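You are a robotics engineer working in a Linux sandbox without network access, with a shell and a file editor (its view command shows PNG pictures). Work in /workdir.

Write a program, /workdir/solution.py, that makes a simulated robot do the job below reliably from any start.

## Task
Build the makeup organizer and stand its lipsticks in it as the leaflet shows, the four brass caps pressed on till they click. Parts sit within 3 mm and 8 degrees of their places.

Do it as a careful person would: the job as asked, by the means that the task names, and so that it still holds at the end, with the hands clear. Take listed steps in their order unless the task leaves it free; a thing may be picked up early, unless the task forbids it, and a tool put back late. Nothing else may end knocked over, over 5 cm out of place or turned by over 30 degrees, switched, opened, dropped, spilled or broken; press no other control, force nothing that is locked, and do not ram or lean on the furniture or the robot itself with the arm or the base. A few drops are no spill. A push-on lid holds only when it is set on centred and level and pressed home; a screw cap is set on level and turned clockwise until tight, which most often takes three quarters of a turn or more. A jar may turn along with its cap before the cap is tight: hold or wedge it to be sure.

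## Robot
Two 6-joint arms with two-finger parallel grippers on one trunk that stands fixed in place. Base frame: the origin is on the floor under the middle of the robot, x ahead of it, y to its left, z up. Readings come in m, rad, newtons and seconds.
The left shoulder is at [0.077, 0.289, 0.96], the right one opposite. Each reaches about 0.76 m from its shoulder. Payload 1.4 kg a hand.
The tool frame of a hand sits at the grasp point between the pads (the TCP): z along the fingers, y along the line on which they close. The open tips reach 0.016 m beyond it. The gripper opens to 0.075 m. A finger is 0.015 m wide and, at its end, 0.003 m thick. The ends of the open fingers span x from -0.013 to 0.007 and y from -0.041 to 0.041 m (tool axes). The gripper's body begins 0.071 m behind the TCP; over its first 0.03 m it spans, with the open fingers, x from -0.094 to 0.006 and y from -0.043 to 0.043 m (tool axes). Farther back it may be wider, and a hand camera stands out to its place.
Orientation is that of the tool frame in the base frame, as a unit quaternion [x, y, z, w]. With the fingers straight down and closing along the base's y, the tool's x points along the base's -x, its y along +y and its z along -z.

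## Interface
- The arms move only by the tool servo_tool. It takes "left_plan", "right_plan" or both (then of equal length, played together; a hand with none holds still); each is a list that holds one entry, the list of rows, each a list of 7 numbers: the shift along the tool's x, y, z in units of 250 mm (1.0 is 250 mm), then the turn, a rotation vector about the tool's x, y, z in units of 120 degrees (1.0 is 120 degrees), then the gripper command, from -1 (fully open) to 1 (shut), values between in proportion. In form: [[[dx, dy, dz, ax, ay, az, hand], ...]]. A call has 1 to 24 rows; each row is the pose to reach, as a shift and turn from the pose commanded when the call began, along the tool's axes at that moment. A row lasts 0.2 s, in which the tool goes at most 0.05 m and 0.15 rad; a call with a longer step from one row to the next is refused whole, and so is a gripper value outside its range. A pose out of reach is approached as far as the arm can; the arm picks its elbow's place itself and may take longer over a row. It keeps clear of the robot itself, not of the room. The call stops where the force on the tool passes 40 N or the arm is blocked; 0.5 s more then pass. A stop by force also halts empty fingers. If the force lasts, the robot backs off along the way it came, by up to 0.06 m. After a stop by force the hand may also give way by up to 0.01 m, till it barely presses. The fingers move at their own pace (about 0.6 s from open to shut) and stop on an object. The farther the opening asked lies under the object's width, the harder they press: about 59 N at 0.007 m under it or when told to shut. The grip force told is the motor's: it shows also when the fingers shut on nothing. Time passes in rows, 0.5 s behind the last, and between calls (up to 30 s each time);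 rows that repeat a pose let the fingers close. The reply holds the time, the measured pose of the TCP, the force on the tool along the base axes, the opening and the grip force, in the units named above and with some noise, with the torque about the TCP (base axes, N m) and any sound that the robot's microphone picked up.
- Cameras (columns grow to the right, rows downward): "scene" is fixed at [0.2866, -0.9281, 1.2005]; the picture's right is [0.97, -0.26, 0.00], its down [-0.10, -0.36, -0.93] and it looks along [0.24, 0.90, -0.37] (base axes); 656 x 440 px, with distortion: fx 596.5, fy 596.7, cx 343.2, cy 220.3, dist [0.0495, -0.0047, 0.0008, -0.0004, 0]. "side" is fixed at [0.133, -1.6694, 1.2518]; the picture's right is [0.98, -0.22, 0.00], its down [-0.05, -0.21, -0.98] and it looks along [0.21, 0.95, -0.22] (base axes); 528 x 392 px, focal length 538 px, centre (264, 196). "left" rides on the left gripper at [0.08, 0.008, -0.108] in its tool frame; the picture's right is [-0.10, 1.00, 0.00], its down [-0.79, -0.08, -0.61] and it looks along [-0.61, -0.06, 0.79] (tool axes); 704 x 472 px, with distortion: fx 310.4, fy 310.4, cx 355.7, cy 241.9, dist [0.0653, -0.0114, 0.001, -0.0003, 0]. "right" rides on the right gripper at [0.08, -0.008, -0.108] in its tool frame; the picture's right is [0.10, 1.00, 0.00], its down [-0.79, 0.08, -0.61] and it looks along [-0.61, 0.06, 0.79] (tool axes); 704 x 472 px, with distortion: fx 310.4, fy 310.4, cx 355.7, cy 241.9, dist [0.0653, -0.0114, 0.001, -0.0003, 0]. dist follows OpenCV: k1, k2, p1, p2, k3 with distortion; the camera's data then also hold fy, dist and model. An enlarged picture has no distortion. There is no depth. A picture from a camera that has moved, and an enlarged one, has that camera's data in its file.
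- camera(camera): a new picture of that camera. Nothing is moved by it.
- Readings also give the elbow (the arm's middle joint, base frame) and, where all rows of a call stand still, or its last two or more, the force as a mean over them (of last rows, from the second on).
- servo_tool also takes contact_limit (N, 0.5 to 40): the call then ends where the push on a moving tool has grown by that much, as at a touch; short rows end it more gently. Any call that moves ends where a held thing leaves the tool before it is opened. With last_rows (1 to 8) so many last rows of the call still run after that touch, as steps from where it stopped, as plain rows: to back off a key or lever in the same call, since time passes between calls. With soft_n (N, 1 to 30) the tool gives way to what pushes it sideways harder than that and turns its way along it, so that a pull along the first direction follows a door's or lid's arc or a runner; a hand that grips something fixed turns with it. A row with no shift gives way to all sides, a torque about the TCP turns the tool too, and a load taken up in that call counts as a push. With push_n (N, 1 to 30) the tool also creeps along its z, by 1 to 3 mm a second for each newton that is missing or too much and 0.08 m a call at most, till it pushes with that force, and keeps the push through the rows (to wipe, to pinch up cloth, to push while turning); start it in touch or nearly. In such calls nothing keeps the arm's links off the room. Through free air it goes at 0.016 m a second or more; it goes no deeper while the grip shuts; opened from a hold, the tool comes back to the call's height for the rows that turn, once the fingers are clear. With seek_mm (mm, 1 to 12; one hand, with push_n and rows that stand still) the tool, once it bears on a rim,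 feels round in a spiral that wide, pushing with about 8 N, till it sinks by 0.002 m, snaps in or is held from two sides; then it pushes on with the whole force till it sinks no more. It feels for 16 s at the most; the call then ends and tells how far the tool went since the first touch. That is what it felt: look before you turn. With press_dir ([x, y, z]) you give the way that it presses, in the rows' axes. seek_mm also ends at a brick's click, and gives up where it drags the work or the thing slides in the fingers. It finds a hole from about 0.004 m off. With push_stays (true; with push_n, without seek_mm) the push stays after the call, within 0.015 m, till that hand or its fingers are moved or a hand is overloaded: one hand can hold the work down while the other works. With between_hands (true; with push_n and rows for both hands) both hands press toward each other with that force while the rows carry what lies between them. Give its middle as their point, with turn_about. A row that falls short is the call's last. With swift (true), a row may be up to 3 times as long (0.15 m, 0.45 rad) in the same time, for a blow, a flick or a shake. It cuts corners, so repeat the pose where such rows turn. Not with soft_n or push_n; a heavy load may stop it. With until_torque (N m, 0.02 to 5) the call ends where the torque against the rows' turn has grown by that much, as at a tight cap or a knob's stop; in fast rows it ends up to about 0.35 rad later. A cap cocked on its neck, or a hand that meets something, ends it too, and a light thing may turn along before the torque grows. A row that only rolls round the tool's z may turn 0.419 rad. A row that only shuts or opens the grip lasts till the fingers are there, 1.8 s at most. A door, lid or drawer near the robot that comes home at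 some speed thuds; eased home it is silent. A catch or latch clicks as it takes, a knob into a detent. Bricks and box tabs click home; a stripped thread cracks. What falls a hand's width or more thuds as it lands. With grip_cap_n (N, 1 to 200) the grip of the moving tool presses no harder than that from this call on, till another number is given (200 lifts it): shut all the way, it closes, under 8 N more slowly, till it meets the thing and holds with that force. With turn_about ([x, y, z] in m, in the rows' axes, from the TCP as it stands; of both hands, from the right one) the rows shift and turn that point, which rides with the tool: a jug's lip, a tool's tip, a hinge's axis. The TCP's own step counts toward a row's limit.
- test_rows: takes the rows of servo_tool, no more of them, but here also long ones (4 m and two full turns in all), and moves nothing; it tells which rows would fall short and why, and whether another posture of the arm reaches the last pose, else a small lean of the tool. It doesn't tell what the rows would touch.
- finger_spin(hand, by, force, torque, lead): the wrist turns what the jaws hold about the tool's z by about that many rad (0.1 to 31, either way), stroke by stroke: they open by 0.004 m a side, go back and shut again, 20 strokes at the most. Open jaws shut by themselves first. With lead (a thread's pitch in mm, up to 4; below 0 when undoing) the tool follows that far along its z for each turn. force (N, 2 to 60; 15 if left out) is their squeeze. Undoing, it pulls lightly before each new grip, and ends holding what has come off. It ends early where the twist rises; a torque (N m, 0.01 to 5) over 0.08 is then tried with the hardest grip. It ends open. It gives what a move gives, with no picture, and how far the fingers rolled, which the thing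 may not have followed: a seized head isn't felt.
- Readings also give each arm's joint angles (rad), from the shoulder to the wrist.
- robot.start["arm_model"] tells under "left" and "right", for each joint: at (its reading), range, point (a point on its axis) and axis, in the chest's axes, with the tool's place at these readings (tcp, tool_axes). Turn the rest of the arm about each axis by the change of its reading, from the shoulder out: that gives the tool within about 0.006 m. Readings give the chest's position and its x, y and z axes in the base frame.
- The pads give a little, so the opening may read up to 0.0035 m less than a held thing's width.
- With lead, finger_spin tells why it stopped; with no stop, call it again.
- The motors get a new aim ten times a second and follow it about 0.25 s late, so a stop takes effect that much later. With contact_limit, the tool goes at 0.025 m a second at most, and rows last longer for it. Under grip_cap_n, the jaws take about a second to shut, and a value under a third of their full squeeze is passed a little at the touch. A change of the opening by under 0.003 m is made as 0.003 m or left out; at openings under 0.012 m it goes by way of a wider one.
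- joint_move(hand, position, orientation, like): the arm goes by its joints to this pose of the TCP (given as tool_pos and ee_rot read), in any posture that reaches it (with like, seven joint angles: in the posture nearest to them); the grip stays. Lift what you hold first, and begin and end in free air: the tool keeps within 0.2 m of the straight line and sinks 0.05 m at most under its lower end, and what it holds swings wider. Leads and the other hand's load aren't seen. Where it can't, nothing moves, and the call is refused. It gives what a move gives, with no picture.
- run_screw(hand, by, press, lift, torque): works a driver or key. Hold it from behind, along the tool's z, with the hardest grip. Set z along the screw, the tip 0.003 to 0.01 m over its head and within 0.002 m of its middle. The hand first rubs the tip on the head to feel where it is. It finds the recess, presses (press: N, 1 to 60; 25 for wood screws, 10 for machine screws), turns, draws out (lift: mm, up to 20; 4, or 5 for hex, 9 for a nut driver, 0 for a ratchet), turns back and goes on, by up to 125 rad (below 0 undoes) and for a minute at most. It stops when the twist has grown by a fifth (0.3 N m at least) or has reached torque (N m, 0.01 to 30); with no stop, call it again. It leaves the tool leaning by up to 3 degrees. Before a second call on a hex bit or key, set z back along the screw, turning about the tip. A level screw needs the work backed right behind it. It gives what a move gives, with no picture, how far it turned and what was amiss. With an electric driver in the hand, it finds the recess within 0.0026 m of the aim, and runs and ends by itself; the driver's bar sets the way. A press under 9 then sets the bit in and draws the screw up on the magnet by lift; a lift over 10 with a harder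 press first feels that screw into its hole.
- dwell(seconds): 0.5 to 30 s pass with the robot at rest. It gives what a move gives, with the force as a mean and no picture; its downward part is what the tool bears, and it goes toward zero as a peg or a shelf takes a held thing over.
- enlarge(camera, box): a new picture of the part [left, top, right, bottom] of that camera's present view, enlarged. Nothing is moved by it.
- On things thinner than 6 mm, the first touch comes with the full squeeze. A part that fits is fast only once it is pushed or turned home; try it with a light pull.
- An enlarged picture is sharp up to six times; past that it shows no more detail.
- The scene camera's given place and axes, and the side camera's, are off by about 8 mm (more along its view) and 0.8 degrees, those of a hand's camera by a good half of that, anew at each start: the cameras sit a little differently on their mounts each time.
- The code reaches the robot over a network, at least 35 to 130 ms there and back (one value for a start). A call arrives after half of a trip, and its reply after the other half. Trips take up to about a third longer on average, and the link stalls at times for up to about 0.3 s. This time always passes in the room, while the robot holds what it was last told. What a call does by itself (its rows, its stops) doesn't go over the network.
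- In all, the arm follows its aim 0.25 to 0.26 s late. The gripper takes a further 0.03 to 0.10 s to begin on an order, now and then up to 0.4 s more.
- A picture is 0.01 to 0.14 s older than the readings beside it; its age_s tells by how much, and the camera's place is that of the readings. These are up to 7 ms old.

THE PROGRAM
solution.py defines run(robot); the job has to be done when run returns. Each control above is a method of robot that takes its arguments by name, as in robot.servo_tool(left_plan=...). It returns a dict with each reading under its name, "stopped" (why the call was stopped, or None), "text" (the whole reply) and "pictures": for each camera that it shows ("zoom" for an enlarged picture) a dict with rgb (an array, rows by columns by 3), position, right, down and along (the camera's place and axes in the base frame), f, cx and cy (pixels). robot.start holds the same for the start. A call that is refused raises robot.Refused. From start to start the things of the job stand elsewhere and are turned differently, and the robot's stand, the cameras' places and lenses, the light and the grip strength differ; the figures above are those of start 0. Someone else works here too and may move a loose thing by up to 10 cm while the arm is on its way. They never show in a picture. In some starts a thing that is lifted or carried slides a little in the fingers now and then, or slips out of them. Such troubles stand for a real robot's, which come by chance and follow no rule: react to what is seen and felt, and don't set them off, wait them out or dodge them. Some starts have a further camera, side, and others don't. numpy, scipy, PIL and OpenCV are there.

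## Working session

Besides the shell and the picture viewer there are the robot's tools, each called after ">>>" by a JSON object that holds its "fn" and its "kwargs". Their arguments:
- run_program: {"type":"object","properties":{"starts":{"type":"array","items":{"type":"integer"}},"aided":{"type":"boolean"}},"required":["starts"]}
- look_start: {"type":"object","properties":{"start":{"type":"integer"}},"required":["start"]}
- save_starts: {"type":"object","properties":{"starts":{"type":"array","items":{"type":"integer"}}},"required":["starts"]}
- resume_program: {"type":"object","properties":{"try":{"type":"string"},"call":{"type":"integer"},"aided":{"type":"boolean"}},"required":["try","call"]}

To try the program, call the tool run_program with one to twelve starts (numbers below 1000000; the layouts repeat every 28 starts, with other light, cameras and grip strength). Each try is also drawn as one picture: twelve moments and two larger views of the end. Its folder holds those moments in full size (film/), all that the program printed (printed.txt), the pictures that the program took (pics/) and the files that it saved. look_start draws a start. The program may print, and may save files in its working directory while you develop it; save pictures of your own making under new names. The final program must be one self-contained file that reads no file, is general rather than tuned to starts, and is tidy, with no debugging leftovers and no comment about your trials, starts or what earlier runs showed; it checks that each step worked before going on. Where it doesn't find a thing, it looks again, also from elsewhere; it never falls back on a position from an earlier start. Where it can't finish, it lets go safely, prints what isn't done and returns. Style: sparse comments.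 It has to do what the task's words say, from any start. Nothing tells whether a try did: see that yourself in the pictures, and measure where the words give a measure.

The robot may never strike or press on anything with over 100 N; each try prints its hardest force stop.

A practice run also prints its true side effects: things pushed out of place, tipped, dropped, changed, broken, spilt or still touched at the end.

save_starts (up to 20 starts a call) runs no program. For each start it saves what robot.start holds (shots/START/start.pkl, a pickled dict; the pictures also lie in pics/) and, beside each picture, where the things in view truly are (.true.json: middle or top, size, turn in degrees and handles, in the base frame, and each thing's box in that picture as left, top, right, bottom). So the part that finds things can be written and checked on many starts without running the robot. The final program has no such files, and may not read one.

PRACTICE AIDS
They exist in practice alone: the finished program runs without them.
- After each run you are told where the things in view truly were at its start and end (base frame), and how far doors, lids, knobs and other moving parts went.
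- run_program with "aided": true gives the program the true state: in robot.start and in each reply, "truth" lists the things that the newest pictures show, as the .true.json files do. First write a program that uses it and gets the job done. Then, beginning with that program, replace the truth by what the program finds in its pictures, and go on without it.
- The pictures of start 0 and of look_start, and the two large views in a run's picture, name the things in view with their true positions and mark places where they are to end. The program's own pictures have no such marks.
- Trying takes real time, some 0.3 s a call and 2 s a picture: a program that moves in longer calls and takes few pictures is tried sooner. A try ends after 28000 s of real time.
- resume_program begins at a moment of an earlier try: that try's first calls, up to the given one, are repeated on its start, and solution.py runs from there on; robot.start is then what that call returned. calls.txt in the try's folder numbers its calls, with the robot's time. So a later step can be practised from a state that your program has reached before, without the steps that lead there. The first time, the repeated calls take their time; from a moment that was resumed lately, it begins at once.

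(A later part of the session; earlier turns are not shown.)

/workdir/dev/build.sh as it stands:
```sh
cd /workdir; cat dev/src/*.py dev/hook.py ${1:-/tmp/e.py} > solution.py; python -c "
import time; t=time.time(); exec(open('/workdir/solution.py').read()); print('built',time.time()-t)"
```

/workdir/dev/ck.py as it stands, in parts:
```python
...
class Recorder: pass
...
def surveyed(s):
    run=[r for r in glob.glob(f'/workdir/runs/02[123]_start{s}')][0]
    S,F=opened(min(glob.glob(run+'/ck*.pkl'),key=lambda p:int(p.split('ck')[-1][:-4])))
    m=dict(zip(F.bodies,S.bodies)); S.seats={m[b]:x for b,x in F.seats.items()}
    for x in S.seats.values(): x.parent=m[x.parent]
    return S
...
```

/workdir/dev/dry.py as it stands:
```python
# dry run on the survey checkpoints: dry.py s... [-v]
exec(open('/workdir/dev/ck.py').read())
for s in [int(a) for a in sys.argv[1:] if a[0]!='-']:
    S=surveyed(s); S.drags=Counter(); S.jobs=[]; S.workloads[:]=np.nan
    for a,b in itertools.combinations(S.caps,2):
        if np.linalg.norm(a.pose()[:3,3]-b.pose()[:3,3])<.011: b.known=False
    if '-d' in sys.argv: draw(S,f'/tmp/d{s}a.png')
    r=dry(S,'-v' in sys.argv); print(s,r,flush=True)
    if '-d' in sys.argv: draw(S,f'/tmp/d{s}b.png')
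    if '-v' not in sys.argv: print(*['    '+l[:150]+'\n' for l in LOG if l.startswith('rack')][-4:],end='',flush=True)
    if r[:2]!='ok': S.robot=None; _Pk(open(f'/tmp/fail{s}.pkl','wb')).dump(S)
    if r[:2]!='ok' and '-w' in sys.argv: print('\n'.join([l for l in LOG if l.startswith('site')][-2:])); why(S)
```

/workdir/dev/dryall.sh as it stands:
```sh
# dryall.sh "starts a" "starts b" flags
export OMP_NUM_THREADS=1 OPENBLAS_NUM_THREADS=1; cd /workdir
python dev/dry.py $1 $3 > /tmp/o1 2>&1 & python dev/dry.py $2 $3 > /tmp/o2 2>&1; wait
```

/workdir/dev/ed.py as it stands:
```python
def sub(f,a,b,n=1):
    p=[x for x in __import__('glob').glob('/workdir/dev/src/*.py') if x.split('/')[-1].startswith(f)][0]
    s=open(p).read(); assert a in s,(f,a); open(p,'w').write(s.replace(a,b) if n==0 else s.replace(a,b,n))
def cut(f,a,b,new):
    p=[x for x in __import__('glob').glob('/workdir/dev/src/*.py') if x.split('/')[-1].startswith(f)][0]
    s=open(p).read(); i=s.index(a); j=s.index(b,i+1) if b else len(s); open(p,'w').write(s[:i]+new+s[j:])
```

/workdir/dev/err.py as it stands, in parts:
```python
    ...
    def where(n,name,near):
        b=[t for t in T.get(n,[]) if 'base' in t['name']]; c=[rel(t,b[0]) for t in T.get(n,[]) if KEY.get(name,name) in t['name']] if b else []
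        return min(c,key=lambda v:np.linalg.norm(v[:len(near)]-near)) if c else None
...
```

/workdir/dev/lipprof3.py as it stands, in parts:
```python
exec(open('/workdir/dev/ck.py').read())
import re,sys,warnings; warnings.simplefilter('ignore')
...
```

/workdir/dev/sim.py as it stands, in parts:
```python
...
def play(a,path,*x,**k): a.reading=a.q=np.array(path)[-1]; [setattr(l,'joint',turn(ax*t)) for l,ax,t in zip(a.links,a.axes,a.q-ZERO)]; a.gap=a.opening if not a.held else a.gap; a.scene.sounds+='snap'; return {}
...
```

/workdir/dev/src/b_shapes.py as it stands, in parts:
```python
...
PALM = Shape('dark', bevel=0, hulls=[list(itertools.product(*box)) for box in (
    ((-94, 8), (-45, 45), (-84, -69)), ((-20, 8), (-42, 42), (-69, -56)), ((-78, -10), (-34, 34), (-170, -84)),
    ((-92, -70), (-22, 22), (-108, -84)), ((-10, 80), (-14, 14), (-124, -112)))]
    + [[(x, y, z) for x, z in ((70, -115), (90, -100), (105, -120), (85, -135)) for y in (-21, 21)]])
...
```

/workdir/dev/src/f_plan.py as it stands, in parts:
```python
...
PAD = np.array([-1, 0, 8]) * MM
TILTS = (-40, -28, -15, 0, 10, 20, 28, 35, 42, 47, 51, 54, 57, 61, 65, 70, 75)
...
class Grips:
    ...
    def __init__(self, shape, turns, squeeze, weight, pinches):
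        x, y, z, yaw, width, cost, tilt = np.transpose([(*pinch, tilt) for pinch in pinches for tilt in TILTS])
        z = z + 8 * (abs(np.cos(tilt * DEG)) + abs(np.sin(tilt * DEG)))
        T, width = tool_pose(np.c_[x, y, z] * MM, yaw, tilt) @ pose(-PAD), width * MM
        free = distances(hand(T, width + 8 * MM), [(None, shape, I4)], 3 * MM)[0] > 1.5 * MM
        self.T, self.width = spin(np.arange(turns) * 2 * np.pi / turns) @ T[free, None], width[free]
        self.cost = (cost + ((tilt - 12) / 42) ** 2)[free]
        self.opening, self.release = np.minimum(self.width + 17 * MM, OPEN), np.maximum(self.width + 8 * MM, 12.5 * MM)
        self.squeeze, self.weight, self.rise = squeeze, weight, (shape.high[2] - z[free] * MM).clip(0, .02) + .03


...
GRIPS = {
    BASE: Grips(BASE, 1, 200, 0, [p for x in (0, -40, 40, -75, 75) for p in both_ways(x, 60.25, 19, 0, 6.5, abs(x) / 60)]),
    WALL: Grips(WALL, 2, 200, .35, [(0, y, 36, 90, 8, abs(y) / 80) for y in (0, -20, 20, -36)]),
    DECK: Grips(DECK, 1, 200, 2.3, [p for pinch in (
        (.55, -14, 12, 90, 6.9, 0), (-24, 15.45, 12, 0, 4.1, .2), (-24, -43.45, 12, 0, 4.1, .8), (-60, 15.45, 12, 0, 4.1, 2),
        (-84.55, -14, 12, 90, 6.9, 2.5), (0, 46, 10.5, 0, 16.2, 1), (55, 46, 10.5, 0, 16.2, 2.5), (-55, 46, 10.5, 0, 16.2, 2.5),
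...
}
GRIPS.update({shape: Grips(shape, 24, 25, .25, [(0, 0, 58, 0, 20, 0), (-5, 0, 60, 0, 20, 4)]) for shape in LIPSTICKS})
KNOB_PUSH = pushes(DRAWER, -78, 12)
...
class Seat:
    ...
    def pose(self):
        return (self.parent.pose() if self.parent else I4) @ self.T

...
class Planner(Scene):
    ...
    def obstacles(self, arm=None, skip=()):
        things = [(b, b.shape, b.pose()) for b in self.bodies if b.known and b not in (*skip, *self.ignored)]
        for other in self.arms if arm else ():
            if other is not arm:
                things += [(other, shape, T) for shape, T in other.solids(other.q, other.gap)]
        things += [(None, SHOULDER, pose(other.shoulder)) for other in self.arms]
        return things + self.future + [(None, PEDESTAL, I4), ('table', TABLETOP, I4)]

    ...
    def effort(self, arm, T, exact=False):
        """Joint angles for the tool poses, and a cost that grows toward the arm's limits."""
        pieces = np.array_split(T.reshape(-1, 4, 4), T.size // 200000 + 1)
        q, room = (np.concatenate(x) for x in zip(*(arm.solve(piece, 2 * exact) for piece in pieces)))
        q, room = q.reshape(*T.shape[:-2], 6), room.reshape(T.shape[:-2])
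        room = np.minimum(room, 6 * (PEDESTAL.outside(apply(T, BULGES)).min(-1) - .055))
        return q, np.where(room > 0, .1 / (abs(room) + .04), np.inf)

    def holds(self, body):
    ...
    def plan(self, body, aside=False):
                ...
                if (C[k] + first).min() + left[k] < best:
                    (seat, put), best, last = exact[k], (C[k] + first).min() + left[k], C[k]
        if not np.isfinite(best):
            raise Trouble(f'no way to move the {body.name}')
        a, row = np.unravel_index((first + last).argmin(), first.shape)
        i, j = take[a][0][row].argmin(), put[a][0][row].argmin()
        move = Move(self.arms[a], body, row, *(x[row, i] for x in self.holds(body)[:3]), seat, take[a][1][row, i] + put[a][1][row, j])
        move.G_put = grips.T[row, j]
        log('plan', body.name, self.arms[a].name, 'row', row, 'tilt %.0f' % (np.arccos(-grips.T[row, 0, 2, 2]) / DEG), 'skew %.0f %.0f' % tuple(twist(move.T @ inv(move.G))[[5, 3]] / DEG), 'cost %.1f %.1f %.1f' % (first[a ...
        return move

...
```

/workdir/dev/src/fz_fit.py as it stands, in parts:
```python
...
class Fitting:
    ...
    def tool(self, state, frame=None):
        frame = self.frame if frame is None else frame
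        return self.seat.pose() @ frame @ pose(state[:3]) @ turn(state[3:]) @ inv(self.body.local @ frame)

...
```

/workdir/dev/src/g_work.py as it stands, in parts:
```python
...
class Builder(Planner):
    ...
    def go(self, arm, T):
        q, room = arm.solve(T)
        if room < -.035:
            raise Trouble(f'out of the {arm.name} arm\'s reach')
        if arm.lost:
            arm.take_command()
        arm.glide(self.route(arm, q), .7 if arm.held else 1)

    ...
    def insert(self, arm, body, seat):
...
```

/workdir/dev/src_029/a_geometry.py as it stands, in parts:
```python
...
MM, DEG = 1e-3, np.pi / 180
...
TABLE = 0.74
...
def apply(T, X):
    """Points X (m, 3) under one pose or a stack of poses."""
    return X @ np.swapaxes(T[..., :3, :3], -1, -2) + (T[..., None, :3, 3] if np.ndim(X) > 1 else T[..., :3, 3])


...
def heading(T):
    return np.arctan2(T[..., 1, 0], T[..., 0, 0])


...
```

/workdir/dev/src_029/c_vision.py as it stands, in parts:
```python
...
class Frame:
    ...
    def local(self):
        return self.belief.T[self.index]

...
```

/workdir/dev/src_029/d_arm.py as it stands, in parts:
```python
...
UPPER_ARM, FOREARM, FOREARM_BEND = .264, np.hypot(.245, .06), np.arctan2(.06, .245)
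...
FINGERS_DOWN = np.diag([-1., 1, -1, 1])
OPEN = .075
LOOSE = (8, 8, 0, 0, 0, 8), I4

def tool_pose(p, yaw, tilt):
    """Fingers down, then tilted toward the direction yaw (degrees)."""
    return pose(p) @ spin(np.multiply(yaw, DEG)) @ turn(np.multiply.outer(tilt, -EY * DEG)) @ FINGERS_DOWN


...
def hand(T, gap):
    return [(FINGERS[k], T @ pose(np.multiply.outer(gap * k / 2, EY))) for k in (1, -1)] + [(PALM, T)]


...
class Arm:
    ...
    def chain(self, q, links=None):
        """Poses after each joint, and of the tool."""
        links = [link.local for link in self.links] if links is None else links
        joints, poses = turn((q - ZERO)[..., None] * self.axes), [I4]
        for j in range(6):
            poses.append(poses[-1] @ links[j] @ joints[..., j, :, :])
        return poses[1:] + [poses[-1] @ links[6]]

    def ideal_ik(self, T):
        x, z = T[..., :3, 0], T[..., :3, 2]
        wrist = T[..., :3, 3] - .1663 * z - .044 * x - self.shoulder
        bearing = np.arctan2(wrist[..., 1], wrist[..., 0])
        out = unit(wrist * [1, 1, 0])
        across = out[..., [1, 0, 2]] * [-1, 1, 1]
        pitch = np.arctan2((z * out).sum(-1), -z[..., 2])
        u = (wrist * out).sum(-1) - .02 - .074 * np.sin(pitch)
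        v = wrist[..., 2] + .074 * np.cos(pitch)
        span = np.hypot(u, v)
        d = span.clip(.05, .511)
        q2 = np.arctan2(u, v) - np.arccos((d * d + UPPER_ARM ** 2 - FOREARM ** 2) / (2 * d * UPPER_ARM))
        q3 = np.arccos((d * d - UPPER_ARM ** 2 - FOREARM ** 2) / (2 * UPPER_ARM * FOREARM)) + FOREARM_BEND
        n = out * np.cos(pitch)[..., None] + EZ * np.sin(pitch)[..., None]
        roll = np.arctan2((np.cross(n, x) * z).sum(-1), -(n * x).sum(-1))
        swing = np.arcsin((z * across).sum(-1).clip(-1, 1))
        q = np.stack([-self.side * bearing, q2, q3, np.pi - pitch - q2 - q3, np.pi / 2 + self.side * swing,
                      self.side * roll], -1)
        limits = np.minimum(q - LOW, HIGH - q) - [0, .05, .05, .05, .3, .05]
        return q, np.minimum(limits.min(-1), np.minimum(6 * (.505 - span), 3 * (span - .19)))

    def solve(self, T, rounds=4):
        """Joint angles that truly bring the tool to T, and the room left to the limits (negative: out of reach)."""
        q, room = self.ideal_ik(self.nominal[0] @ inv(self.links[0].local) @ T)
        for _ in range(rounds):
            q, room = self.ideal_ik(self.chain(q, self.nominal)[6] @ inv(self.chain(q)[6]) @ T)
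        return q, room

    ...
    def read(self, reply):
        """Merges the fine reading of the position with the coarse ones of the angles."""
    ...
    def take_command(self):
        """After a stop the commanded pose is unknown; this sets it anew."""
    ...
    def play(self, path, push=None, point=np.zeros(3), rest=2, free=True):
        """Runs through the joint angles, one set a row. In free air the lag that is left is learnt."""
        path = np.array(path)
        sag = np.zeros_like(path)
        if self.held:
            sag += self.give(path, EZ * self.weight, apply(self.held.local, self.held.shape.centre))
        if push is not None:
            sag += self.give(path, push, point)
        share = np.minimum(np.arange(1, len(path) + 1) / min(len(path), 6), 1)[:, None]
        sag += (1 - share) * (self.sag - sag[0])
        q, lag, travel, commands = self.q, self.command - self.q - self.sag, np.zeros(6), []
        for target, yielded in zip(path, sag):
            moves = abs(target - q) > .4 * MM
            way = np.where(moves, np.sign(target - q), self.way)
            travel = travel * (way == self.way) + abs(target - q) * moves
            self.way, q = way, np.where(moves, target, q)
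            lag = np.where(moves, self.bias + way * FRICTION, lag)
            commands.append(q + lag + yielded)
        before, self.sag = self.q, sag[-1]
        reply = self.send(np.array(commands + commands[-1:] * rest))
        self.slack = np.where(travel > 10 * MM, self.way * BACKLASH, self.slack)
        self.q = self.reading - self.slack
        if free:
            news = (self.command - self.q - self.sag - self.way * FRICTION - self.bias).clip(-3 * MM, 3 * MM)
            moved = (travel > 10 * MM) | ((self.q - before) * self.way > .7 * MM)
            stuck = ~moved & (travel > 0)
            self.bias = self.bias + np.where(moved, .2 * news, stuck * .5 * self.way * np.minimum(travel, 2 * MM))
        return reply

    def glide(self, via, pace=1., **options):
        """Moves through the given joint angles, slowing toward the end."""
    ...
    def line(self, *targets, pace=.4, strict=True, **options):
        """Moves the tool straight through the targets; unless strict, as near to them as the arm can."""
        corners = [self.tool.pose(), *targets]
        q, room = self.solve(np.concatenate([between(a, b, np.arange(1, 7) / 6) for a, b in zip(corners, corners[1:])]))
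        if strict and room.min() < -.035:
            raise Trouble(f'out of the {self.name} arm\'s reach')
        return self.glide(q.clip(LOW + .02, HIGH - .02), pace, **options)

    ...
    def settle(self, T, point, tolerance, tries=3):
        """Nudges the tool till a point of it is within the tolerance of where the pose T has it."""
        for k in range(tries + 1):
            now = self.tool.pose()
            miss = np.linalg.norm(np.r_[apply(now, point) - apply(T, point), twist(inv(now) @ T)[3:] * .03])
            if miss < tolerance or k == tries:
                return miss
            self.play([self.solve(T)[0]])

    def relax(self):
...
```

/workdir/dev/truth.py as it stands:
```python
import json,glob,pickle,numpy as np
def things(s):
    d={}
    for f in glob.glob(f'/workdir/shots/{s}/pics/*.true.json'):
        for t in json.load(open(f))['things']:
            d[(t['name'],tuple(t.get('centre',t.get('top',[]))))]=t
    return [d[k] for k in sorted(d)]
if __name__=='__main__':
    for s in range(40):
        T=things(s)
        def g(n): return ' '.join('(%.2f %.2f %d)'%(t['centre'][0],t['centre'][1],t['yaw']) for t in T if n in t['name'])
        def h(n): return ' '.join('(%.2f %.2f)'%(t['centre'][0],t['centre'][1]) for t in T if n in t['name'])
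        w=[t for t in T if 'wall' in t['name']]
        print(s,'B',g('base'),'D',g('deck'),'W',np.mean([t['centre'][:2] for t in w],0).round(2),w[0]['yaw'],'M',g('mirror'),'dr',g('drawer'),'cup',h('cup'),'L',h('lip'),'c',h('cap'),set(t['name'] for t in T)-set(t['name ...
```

View /tmp/m.png

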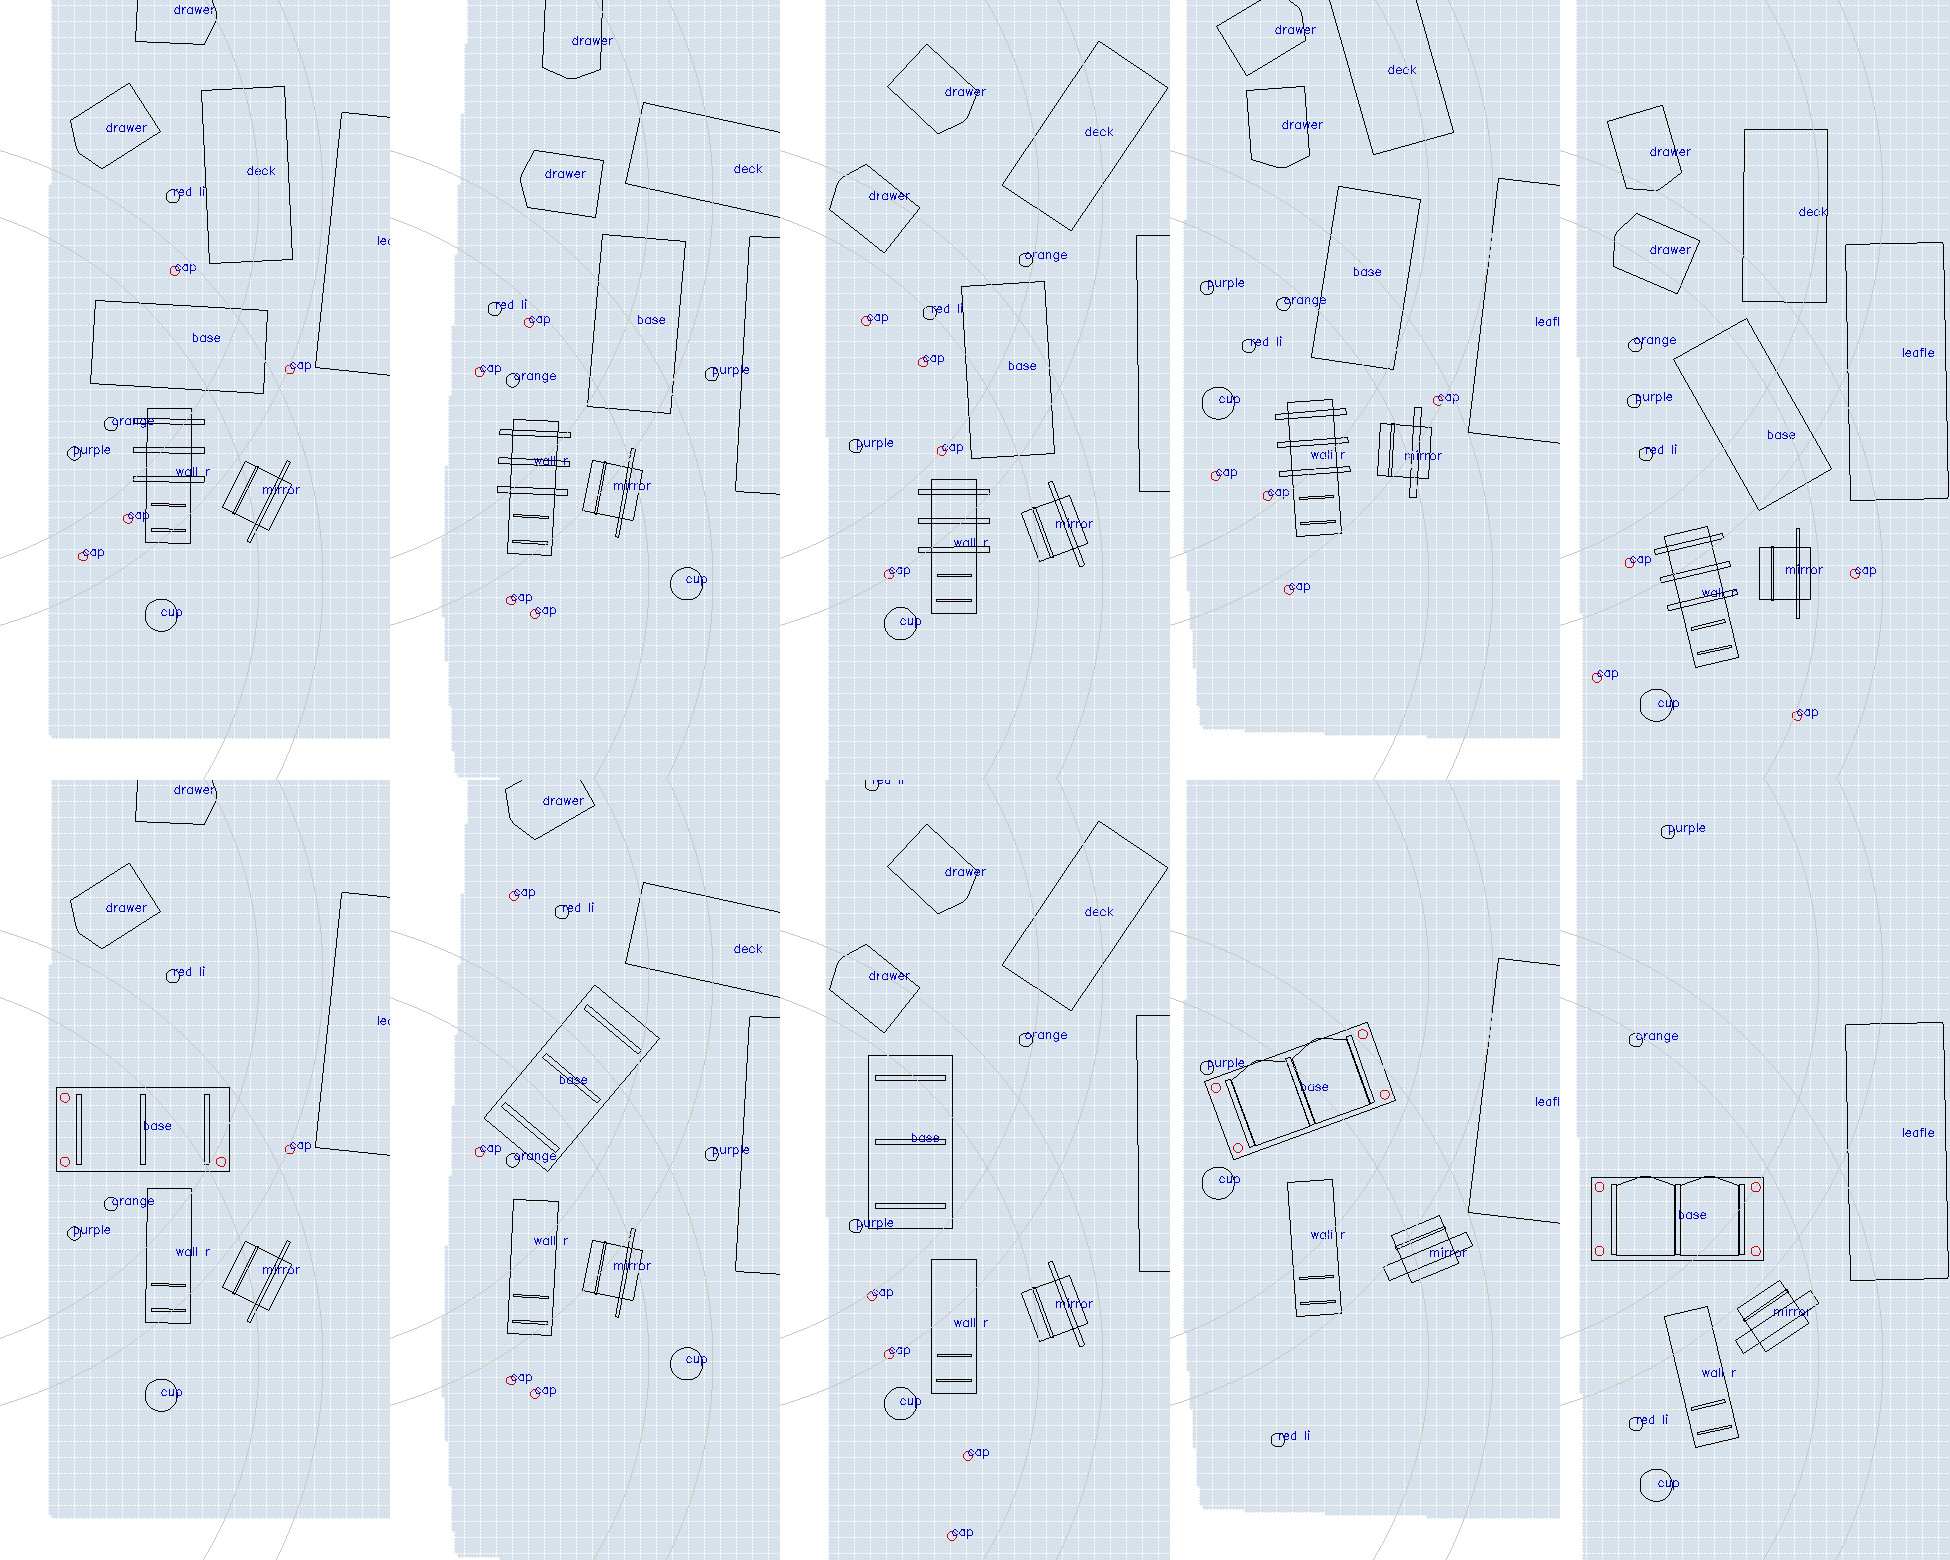

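```bash
cd /workdir; cat > /tmp/v.py <<'EOF'
exec(open('/workdir/dev/ck.py').read())
def report(S,b):
    g=GRIPS[b.shape]; print(b.name,b.pose()[:3,3],'heading %.0f'%(heading(b.pose())/DEG))
    for a in S.arms:
        T=b.pose()@g.T; q,room=a.solve(T); 
        low=np.min([apply(P,sh.hull)[...,2].min(-1) for sh,P in hand(T,g.opening[:,None]*np.ones(T.shape[1]))],0)-TABLE
        print(' ',a.name,'shoulder',a.links[0].local[:3,3]*1000,'r %.3f'%np.linalg.norm((b.pose()[:2,3]-a.links[0].local[:2,3])))
        j=room.argmax(1); rows=np.argsort(-room.max(1))[:12]
        for i in rows:
            if room[i,j[i]]>-.3: print('    row',i,'tilt %.0f'%(np.arccos(-g.T[i,0,2,2])/DEG),'pad',apply(g.T[i,0],PAD)*1000,'room %.3f'%room[i,j[i]],'low %.1f'%(low[i,j[i]]*1000),'q',q[i,j[i]])
S=surveyed(2); report(S,max(S.caps,key=lambda b:b.pose()[0,3]))
S=surveyed(12); report(S,S.lipsticks[1])
S=surveyed(22); report(S,S.deck)
EOF
python /tmp/v.py
```

```text
cap [0.71 0.03 0.74] heading -0
  left shoulder [ 58.49 301.25 960.78] r 0.705
    row 33 tilt 75 pad [-2.   0.  15.5] room 0.227 low -54.0 q [ 0.43  1.36  1.12 -0.64  1.73 -0.01]
    row 16 tilt 75 pad [ 0.   0.  12.8] room 0.211 low -56.7 q [ 0.43  1.37  1.1  -0.63  1.73 -0.01]
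    row 32 tilt 70 pad [-2.    0.   15.95] room 0.189 low -40.1 q [ 0.43  1.34  1.06 -0.47  1.72  0.  ]
    row 15 tilt 70 pad [ 0.    0.   13.25] room 0.174 low -42.8 q [ 0.43  1.36  1.04 -0.47  1.72  0.  ]
    row 31 tilt 65 pad [-2.    0.   16.33] room 0.135 low -25.9 q [ 0.42  1.34  0.97 -0.29  1.71  0.01]
    row 14 tilt 65 pad [ 0.    0.   13.63] room 0.121 low -28.6 q [ 0.42  1.36  0.94 -0.29  1.71  0.01]
    row 30 tilt 61 pad [-2.    0.   16.58] room 0.080 low -14.3 q [ 0.42  1.36  0.86 -0.14  1.7   0.02]
    row 13 tilt 61 pad [ 0.    0.   13.88] room 0.067 low -17.0 q [ 0.42  1.38  0.83 -0.13  1.7   0.02]
    row 29 tilt 57 pad [-2.    0.   16.77] room 0.017 low -2.6 q [0.42 1.41 0.71 0.04 1.69 0.03]
    row 12 tilt 57 pad [ 0.    0.   14.07] room 0.004 low -5.3 q [0.42 1.43 0.67 0.05 1.69 0.03]
    row 28 tilt 54 pad [-2.    0.   16.87] room -0.036 low 5.5 q [0.42 1.48 0.53 0.2  1.69 0.04]
    row 11 tilt 54 pad [ 0.    0.   14.17] room -0.049 low 2.8 q [0.42 1.48 0.53 0.2  1.69 0.04]
  right shoulder [  61.21 -300.83  959.38] r 0.727
    row 33 tilt 75 pad [-2.   0.  15.5] room 0.093 low -54.0 q [ 0.46  1.46  0.89 -0.53  1.5   0.01]
    row 16 tilt 75 pad [ 0.   0.  12.8] room 0.078 low -56.7 q [ 0.46  1.48  0.85 -0.52  1.5   0.01]
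    row 32 tilt 70 pad [-2.    0.   15.95] room 0.054 low -40.1 q [ 0.46  1.45  0.8  -0.36  1.5   0.  ]
    row 15 tilt 70 pad [ 0.    0.   13.25] room 0.039 low -42.8 q [ 0.46  1.48  0.77 -0.34  1.5   0.  ]
    row 31 tilt 65 pad [-2.    0.   16.33] room -0.001 low -25.8 q [ 0.46  1.49  0.66 -0.15  1.5  -0.  ]
    row 14 tilt 65 pad [ 0.    0.   13.63] room -0.015 low -28.5 q [ 0.46  1.51  0.61 -0.13  1.5  -0.  ]
    row 30 tilt 61 pad [-2.    0.   16.58] room -0.056 low -14.3 q [ 0.46  1.52  0.53  0.01  1.51 -0.01]
    row 13 tilt 61 pad [ 0.    0.   13.88] room -0.069 low -17.0 q [ 0.46  1.52  0.53  0.01  1.51 -0.01]
    row 29 tilt 57 pad [-2.    0.   16.77] room -0.118 low -2.6 q [ 0.46  1.49  0.53  0.11  1.51 -0.01]
    row 12 tilt 57 pad [ 0.    0.   14.07] room -0.131 low -5.3 q [ 0.46  1.5   0.53  0.11  1.51 -0.01]
    row 28 tilt 54 pad [-2.    0.   16.87] room -0.170 low 5.5 q [ 0.46  1.47  0.53  0.18  1.51 -0.01]
    row 11 tilt 54 pad [ 0.    0.   14.17] room -0.183 low 2.8 q [ 0.46  1.48  0.53  0.18  1.51 -0.01]
purple lipstick [0.76 0.02 0.74] heading 0
  left shoulder [ 59.68 293.74 959.75] r 0.751
    row 33 tilt 75 pad [-5.   0.  69.8] room 0.008 low 0.1 q [ 0.42  1.44  0.68 -0.36  1.78  0.01]
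    row 16 tilt 75 pad [ 0.   0.  67.8] room -0.023 low -1.9 q [ 0.42  1.49  0.58 -0.31  1.78  0.01]
    row 32 tilt 70 pad [-5.    0.   70.25] room -0.045 low 14.0 q [ 0.42  1.47  0.53 -0.15  1.77  0.02]
    row 15 tilt 70 pad [ 0.    0.   68.25] room -0.075 low 12.0 q [ 0.41  1.47  0.53 -0.15  1.77  0.02]
    row 31 tilt 65 pad [-5.    0.   70.63] room -0.112 low 28.2 q [ 0.41  1.43  0.53 -0.02  1.76  0.03]
    row 14 tilt 65 pad [ 0.    0.   68.63] room -0.142 low 26.2 q [ 0.41  1.44  0.53 -0.03  1.76  0.03]
    row 30 tilt 61 pad [-5.    0.   70.88] room -0.175 low 39.8 q [0.41 1.41 0.53 0.07 1.75 0.04]
    row 13 tilt 61 pad [ 0.    0.   68.88] room -0.205 low 37.8 q [0.41 1.41 0.53 0.07 1.75 0.04]
    row 29 tilt 57 pad [-5.    0.   71.07] room -0.246 low 51.4 q [0.41 1.38 0.53 0.17 1.75 0.04]
    row 12 tilt 57 pad [ 0.    0.   69.07] room -0.275 low 49.4 q [0.41 1.38 0.53 0.17 1.74 0.04]
  right shoulder [  45.75 -310.16  959.47] r 0.787
    row 33 tilt 75 pad [-5.   0.  69.8] room -0.198 low 0.2 q [ 0.42  1.51  0.53 -0.23  1.46 -0.04]
    row 16 tilt 75 pad [ 0.   0.  67.8] room -0.229 low -1.8 q [ 0.42  1.52  0.53 -0.23  1.47 -0.04]
    row 32 tilt 70 pad [-5.    0.   70.25] room -0.250 low 14.1 q [ 0.42  1.48  0.53 -0.1   1.47 -0.05]
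    row 15 tilt 70 pad [ 0.    0.   68.25] room -0.280 low 12.1 q [ 0.42  1.48  0.53 -0.1   1.47 -0.05]
deck [0.73 0.39 0.74] heading -124
  left shoulder [ 64.18 302.03 960.3 ] r 0.675
    row 10 tilt 57 pad [  0.55 -14.    23.07] room -0.027 low 4.1 q [-0.29  1.44  0.57  0.33  0.89 -0.56]
    row 9 tilt 54 pad [  0.55 -14.    23.17] room -0.068 low 12.1 q [-0.28  1.45  0.53  0.42  0.92 -0.59]
    row 71 tilt 51 pad [-24.   -43.45  23.25] room -0.081 low 12.1 q [-0.08  1.43  0.53  0.52  2.24  0.7 ]
    row 158 tilt 75 pad [55.  46.  20.3] room -0.084 low -49.2 q [0.19 1.57 0.53 0.07 2.67 0.59]
    row 8 tilt 51 pad [  0.55 -14.    23.25] room -0.112 low 12.1 q [-0.27  1.43  0.53  0.49  0.96 -0.61]
    row 157 tilt 70 pad [55.   46.   20.75] room -0.125 low -35.3 q [0.17 1.53 0.53 0.24 2.61 0.7 ]
    row 70 tilt 47 pad [-24.   -43.45  23.31] room -0.142 low 12.1 q [-0.09  1.41  0.53  0.6   2.19  0.72]
    row 156 tilt 65 pad [55.   46.   21.13] room -0.173 low -21.1 q [0.16 1.49 0.53 0.38 2.55 0.78]
    row 7 tilt 47 pad [  0.55 -14.    23.31] room -0.173 low 12.1 q [-0.26  1.41  0.53  0.57  1.01 -0.64]
    row 155 tilt 61 pad [55.   46.   21.38] room -0.214 low -9.5 q [0.15 1.47 0.53 0.48 2.49 0.83]
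    row 69 tilt 42 pad [-24.   -43.45  23.3 ] room -0.221 low 12.1 q [-0.11  1.39  0.53  0.68  2.12  0.75]
    row 47 tilt 28 pad [-24.   -43.45  22.82] room -0.254 low 12.1 q [-0.06  1.42  0.53  0.85  1.97 -2.26]
  right shoulder [  73.12 -303.25  959.49] r 0.960
```

>>> {"fn": "save_starts", "kwargs": {"starts": [30,58,86,40,68,96,50,78,106]}}

```text
shots/30: start.pkl, pics/000_scene.true.json, pics/000_right.true.json, pics/000_left.true.json, pics/000_side.true.json
shots/58: start.pkl, pics/000_scene.true.json, pics/000_right.true.json, pics/000_left.true.json, pics/000_side.true.json
shots/86: start.pkl, pics/000_scene.true.json, pics/000_right.true.json, pics/000_left.true.json, pics/000_side.true.json
shots/40: start.pkl, pics/000_scene.true.json, pics/000_right.true.json, pics/000_left.true.json, pics/000_side.true.json
shots/68: start.pkl, pics/000_scene.true.json, pics/000_right.true.json, pics/000_left.true.json, pics/000_side.true.json
shots/96: start.pkl, pics/000_scene.true.json, pics/000_right.true.json, pics/000_left.true.json, pics/000_side.true.json
shots/50: start.pkl, pics/000_scene.true.json, pics/000_right.true.json, pics/000_left.true.json, pics/000_side.true.json
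shots/78: start.pkl, pics/000_scene.true.json, pics/000_right.true.json, pics/000_left.true.json, pics/000_side.true.json
shots/106: start.pkl, pics/000_scene.true.json, pics/000_right.true.json, pics/000_left.true.json, pics/000_side.true.json
```

```bash
cd /workdir; cat > /tmp/v.py <<'EOF'
import sys; sys.path.insert(0,'dev')
from truth import things
for grp,name in (((2,30,58,86),'cap'),((12,40,68,96),'purple'),((22,50,78,106),'deck')):
    for s in grp:
        try: T=[t for t in things(s) if name in t['name']]
        except Exception as e: print(s,e); continue
        t=max(T,key=lambda t:t['centre'][0]) if T else None
        print(s,name,t and t['centre'],t and t['yaw'],[ (x['centre'],x['yaw']) for x in things(s) if 'base' in x['name']])
EOF
python /tmp/v.py
```

```text
2 cap [0.529, 0.186, 0.747] -133.0 [([0.536, 0.067, 0.78], 177.0)]
30 cap [0.529, 0.186, 0.747] -133.0 [([0.536, 0.067, 0.78], 177.0)]
58 cap [0.529, 0.186, 0.747] -133.0 [([0.536, 0.067, 0.78], 177.0)]
86 cap [0.529, 0.186, 0.747] -133.0 [([0.536, 0.067, 0.78], 177.0)]
12 purple [0.773, 0.031, 0.778] -103.0 [([0.656, 0.11, 0.78], -95.0)]
40 purple [0.773, 0.032, 0.778] -103.0 [([0.656, 0.11, 0.78], -95.0)]
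68 purple [0.773, 0.031, 0.778] -103.0 [([0.656, 0.11, 0.78], -95.0)]
96 purple [0.773, 0.032, 0.778] -103.0 [([0.656, 0.11, 0.78], -95.0)]
22 deck [0.729, 0.395, 0.755] -124.0 [([0.609, 0.03, 0.78], -87.0)]
50 deck [0.729, 0.395, 0.755] -124.0 [([0.609, 0.03, 0.78], -87.0)]
78 deck [0.729, 0.395, 0.755] -124.0 [([0.609, 0.03, 0.78], -87.0)]
106 deck [0.729, 0.395, 0.755] -124.0 [([0.609, 0.03, 0.78], -87.0)]
```

```bash
cd /workdir; cat > /tmp/e.py <<'EOF'
def run(robot):
    cv2.setNumThreads(1); robot=Recorder(robot); S=Builder(robot); a=S.arms[0]; a.take_command()
    for bearing in (-.5,):
        a.glide([np.array([bearing,.8,1.1,.2,1.57,0])])
        for q3 in (.66,.58,.5,.44,.38,.32,.26,.38,.5,.66):
            q=np.array([bearing,1.6-q3/2-.05,q3,0,1.57,0]); q[3]=np.pi-65*DEG-q[1]-q[2]
            try: r=a.glide([q],.3); r=a.play([q]); t=r['text'][:0]
            except Trouble as e: t=str(e); a.take_command()
            span=np.sqrt(UPPER_ARM**2+FOREARM**2+2*UPPER_ARM*FOREARM*np.cos(a.q[2]-FOREARM_BEND))
            print(q3,'span %.4f'%span,'q-target',(a.q-q)*1000,'cmd-q',(a.command-a.q)*1000,(a.tool.pose()[:3,3]-a.chain(q)[6][:3,3])*1000,a.tool.pose()[:3,3],t)
EOF
sh dev/build.sh
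```

```text
built 0.8122620582580566
```

>>> {"fn": "run_program", "kwargs": {"starts": [2], "aided": true}}

```text
start 2: the program ran to its end; ended at 34 s after 22 calls; force stops 0; side effects: none; picture: runs/031_start2/film.png
truly, at the start (base frame, m): organizer base middle [0.536, 0.067, 0.78], turned 177.0 degrees; bamboo wall panel middle [0.521, -0.049, 0.773], turned -91.0 degrees; bamboo wall panel middle [0.521, -0.094, 0.773], turned -91.0 degrees; bamboo wall panel middle [0.52, -0.139, 0.773], turned -91.0 degrees; organizer deck middle [0.642, 0.336, 0.755], turned -87.0 degrees; small pink drawer middle [0.531, 0.586, 0.763], turned 87.0 degrees; small pink drawer middle [0.43, 0.408, 0.763], turned -57.0 degrees; long divider middle [0.64, -0.156, 0.762], turned -27.0 degrees; short divider middle [0.52, -0.179, 0.762], turned -91.0 degrees; short divider middle [0.519, -0.219, 0.762], turned -91.0 degrees; framed mirror panel middle [0.676, -0.174, 0.8], turned -117.0 degrees; green brush cup middle [0.508, -0.351, 0.777], turned 83.0 degrees; red lipstick tube middle [0.526, 0.302, 0.778], turned 31.0 degrees; purple lipstick tube middle [0.373, -0.099, 0.778], turned -54.0 degrees; orange lipstick tube middle [0.43, -0.053, 0.778], turned 18.0 degrees; brass rod cap middle [0.529, 0.186, 0.747], turned -133.0 degrees
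truly, at the end (base frame, m): organizer base middle [0.536, 0.067, 0.78], turned 177.0 degrees; bamboo wall panel middle [0.521, -0.049, 0.773], turned -91.0 degrees; bamboo wall panel middle [0.521, -0.094, 0.773], turned -91.0 degrees; bamboo wall panel middle [0.52, -0.139, 0.773], turned -91.0 degrees; organizer deck middle [0.642, 0.336, 0.755], turned -87.0 degrees; small pink drawer middle [0.531, 0.586, 0.763], turned 87.0 degrees; small pink drawer middle [0.43, 0.408, 0.763], turned -57.0 degrees; long divider middle [0.64, -0.156, 0.762], turned -27.0 degrees; short divider middle [0.52, -0.179, 0.762], turned -91.0 degrees; short divider middle [0.519, -0.219, 0.762], turned -91.0 degrees; framed mirror panel middle [0.676, -0.174, 0.8], turned -117.0 degrees; green brush cup middle [0.508, -0.351, 0.777], turned 83.0 degrees; red lipstick tube middle [0.526, 0.302, 0.778], turned 31.0 degrees; purple lipstick tube middle [0.373, -0.099, 0.778], turned -54.0 degrees; orange lipstick tube middle [0.43, -0.053, 0.778], turned 18.0 degrees; brass rod cap middle [0.529, 0.186, 0.747], turned -133.0 degrees
0.66 span 0.5050 q-target [-0.44  0.67 -0.78 -1.5   2.89  2.21] cmd-q [  6.09 -14.05   9.58   7.44   3.82  -8.51] [-0.08  0.75  0.18] [0.69 0.65 0.89] 
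0.58 span 0.5085 q-target [0.04 8.25 5.92 0.4  3.71 0.1 ] cmd-q [ -6.27 -22.68   3.64  -5.56   3.02  -6.95] [-1.64 -0.23 -8.54] [0.69 0.65 0.88] 
0.5 span 0.5127 q-target [  0.34   3.88 -26.2   11.67   7.28  -0.33] cmd-q [  5.75 -19.91  35.75 -17.51  -0.58   5.7 ] [0.97 1.64 6.77] [0.7  0.65 0.9 ] 
0.44 span 0.5143 q-target [ -0.19  11.43 -26.    10.9   -5.42  -2.83] cmd-q [ -6.22 -29.06  36.76 -18.34  -2.49  -4.03] [ 1.22 -0.06  1.47] [0.7  0.65 0.89] 
0.38 span 0.5152 q-target [  0.02  -1.99 -15.64   8.53  -5.04   4.89] cmd-q [  5.87 -17.24   8.8   -5.58  -2.47   1.82] [ 1.22 -0.55  6.77] [0.7  0.65 0.9 ] 
0.32 span 0.5150 q-target [  1.08 -29.26  59.6  -34.39   0.32  -1.47] cmd-q [ -7.74  38.63 -66.44  37.35  -7.61  -4.94] [ 0.04 -0.74  0.29] [0.7  0.65 0.89] 
0.26 span 0.5159 q-target [ -0.79 -28.94  51.87 -30.8   -2.96   1.01] cmd-q [  6.07  39.51 -59.91  34.96  10.22   5.61] [0.45 0.3  3.36] [0.7  0.65 0.89] 
0.38 span 0.5151 q-target [-0.61 -0.38 -4.85  4.15 -3.89  3.04] cmd-q [-5.88 12.15 -4.4   1.21 -2.13  3.64] [ 0.19 -0.28  1.63] [0.7  0.65 0.89] 
0.5 span 0.5120 q-target [-0.24  7.67 -3.98 12.34 -0.87 -3.01] cmd-q [ -6.39 -24.02  13.53 -18.98  -5.15  -3.91] [-1.61 -0.7  -6.06] [0.7  0.65 0.89] 
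0.66 span 0.5053 q-target [ 0.1   9.58 -7.25  6.74  2.11 -0.46] cmd-q [  5.54 -27.13  18.01 -14.58   5.69   7.14] [-0.56  0.03 -4.76] [0.69 0.64 0.89]
```

```bash
cd /workdir; cat > /tmp/p3.py <<'EOF'
import sys; sys.path.insert(0,'dev')
from ed import *
sub('d_', "d = span.clip(.05, .511)", "d = span.clip(.05, .5145)")
sub('d_', "room.min() < -.035", "room.min() < -.06")
sub('g_', "room < -.035", "room < -.06")
sub('d_', "OPEN = .075\n", "STRETCHED = .67\nOPEN = .075\n")
sub('d_', "        if free:\n", "        if free and self.q[2] > STRETCHED - .07:\n")
sub('d_', """            self.play([self.solve(T)[0]])
""", """            q = self.solve(T)[0]
            # A nearly straight elbow hardly moves the tool, and does not follow small orders.
            self.play([q + (q[2] < STRETCHED - .07) * np.clip(self.q[2] - q[2], -.03, .03) * np.array([0, -.49, 1, -.51, 0, 0])])
""")
sub('f_', "        return q, np.where(room > 0, .1 / (abs(room) + .04), np.inf)\n",
 "        return q, np.where(room > -.048 * (q[..., 2] < STRETCHED), .1 / (room.clip(0) + .04) - 150 * room.clip(None, 0), np.inf)\n")
sub('f_', """        x, y, z, yaw, width, cost, tilt = np.transpose([(*pinch, tilt) for pinch in pinches for tilt in TILTS])
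        z = z + 8 * (abs(np.cos(tilt * DEG)) + abs(np.sin(tilt * DEG)))
        T, width = tool_pose(np.c_[x, y, z] * MM, yaw, tilt) @ pose(-PAD), width * MM
""", """        def tool(x, y, z, yaw, tilt):
            z = z + 8 * (abs(np.cos(tilt * DEG)) + abs(np.sin(tilt * DEG)))
            return tool_pose(np.stack(np.broadcast_arrays(x, y, z), -1) * MM, yaw, tilt) @ pose(-PAD)

        # The last tilt of each pinch is the one at which the hand just clears the table.
        steep = np.arange(45, 90.)
        dip = -apply(tool(0, 0, 0, 0, steep), PALM.hull)[..., 2].min(1) / MM
        x, y, z, yaw, width, cost, tilt = np.transpose([(*p, tilt) for p in pinches for tilt in (*TILTS, np.interp(p[2] - 1, dip, steep))])
        T, width = tool(x, y, z, yaw, tilt), width * MM
""")
sub('f_', "(shape.high[2] - z[free] * MM).clip(0, .02) + .03", "(shape.high[2] - apply(T, PAD)[free, 2]).clip(0, .02) + .03")
sub('f_', "(-5, 0, 60, 0, 20, 4)]", "(-5, 0, 60, 0, 20, 4), (-6, 0, 63, 0, 20, 7)]")
EOF
python /tmp/p3.py; sh dev/dryall.sh "2 12 7" "22 8" "-w"; cat /tmp/o1 /tmp/o2 | cut -c1-220
```

```text
2 ok                                 moves 29 parks 7 drags 2 base 0.52 0.08 170 rack 5 mm -15 deg worst 6.0 wall righ  76s
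    rack for wall now inf best 40.0 tried 9 of 337/340
     rack for wall now 11.1 best 10.1 tried 9 of 317/340
     rack for wall now 8.6 best 7.6 tried 9 of 317/340
     rack home [0.11 0.53] -> [0.11 0.53] in 0
12 ok                                 moves 31 parks 8 drags 3 base 0.54 0.14 -50 rack 19 mm 7 deg worst 5.9 long divi  109s
    rack for short divider now inf best 40.0 tried 9 of 664/714
     rack home [0.62 1.87] -> [0.38 0.24] in 2
7 no way to move the long divider    moves 16 parks 2 drags 2 base 0.46 0.12 -160 rack 43 mm -64 deg worst 3.8 cap right  70s
    rack for cap now inf best 3.9 tried 2 of 342/1053 right [ 45.74  -8.23 -64.  ] skew -16 []
     rack for long divider now inf best 40.0 tried 0 of 0/452
     rack home [0.87 2.13] -> [0.87 2.13] in 0
site: stay 26.4 best 26.4 ideal 26.4
site: stay 65.5 best 65.5 ideal 65.5
    long divider [ 0.65 -0.11] left min inf n 142 {'mirror': 127, 'wall rack': 133, 'table': 97, 'short divider': 1}
    long divider seat left min 0.3 n 44 {'deck': 14, 'wall': 3, 'drawer': 5}
    long divider [ 0.65 -0.11] right min inf n 1216 {'mirror': 1198, 'short divider': 359, 'wall rack': 549, 'table': 360, 'leaflet': 121}
    long divider seat right min 0.8 n 30 {'deck': 14, 'wall': 3, 'drawer': 5}
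22 ok                                 moves 25 parks 4 drags 1 base 0.46 0.04 -89 rack 54 mm -14 deg worst 6.3 deck left  110s
    rack home [0.22 2.4 ] -> [1.09 0.49] in 9
8 no way to move the long divider    moves 17 parks 3 drags 2 base 0.44 -0.08 179 rack 61 mm -56 deg worst 2.3 cap right  78s
    rack for cap now inf best 3.3 tried 1 of 432/840 right [-10.32  74.86 -56.  ] skew -32 []
     rack for long divider now inf best 40.0 tried 0 of 0/318
     rack home [1.23 1.87] -> [1.23 1.87] in 0
site: stay 24.4 best 24.4 ideal 24.4
site: stay 60.8 best 60.8 ideal 60.8
    long divider [ 0.58 -0.21] left min inf n 1 {None: 1, 'mirror': 1, 'base': 1, 'drawer': 1, 'table': 1, 'deck': 1}
    long divider seat left min 0.7 n 33 {'deck': 14, 'wall': 3, 'drawer': 5}
    long divider [ 0.58 -0.21] right min inf n 1692 {'mirror': 1679, 'wall rack': 556, 'table': 341, 'drawer': 131, 'deck': 205, 'cap': 100, 'base': 108, 'wall': 115, 'short divider': 201}
    long divider seat right min 0.3 n 42 {'deck': 14, 'wall': 3, 'drawer': 5}
```

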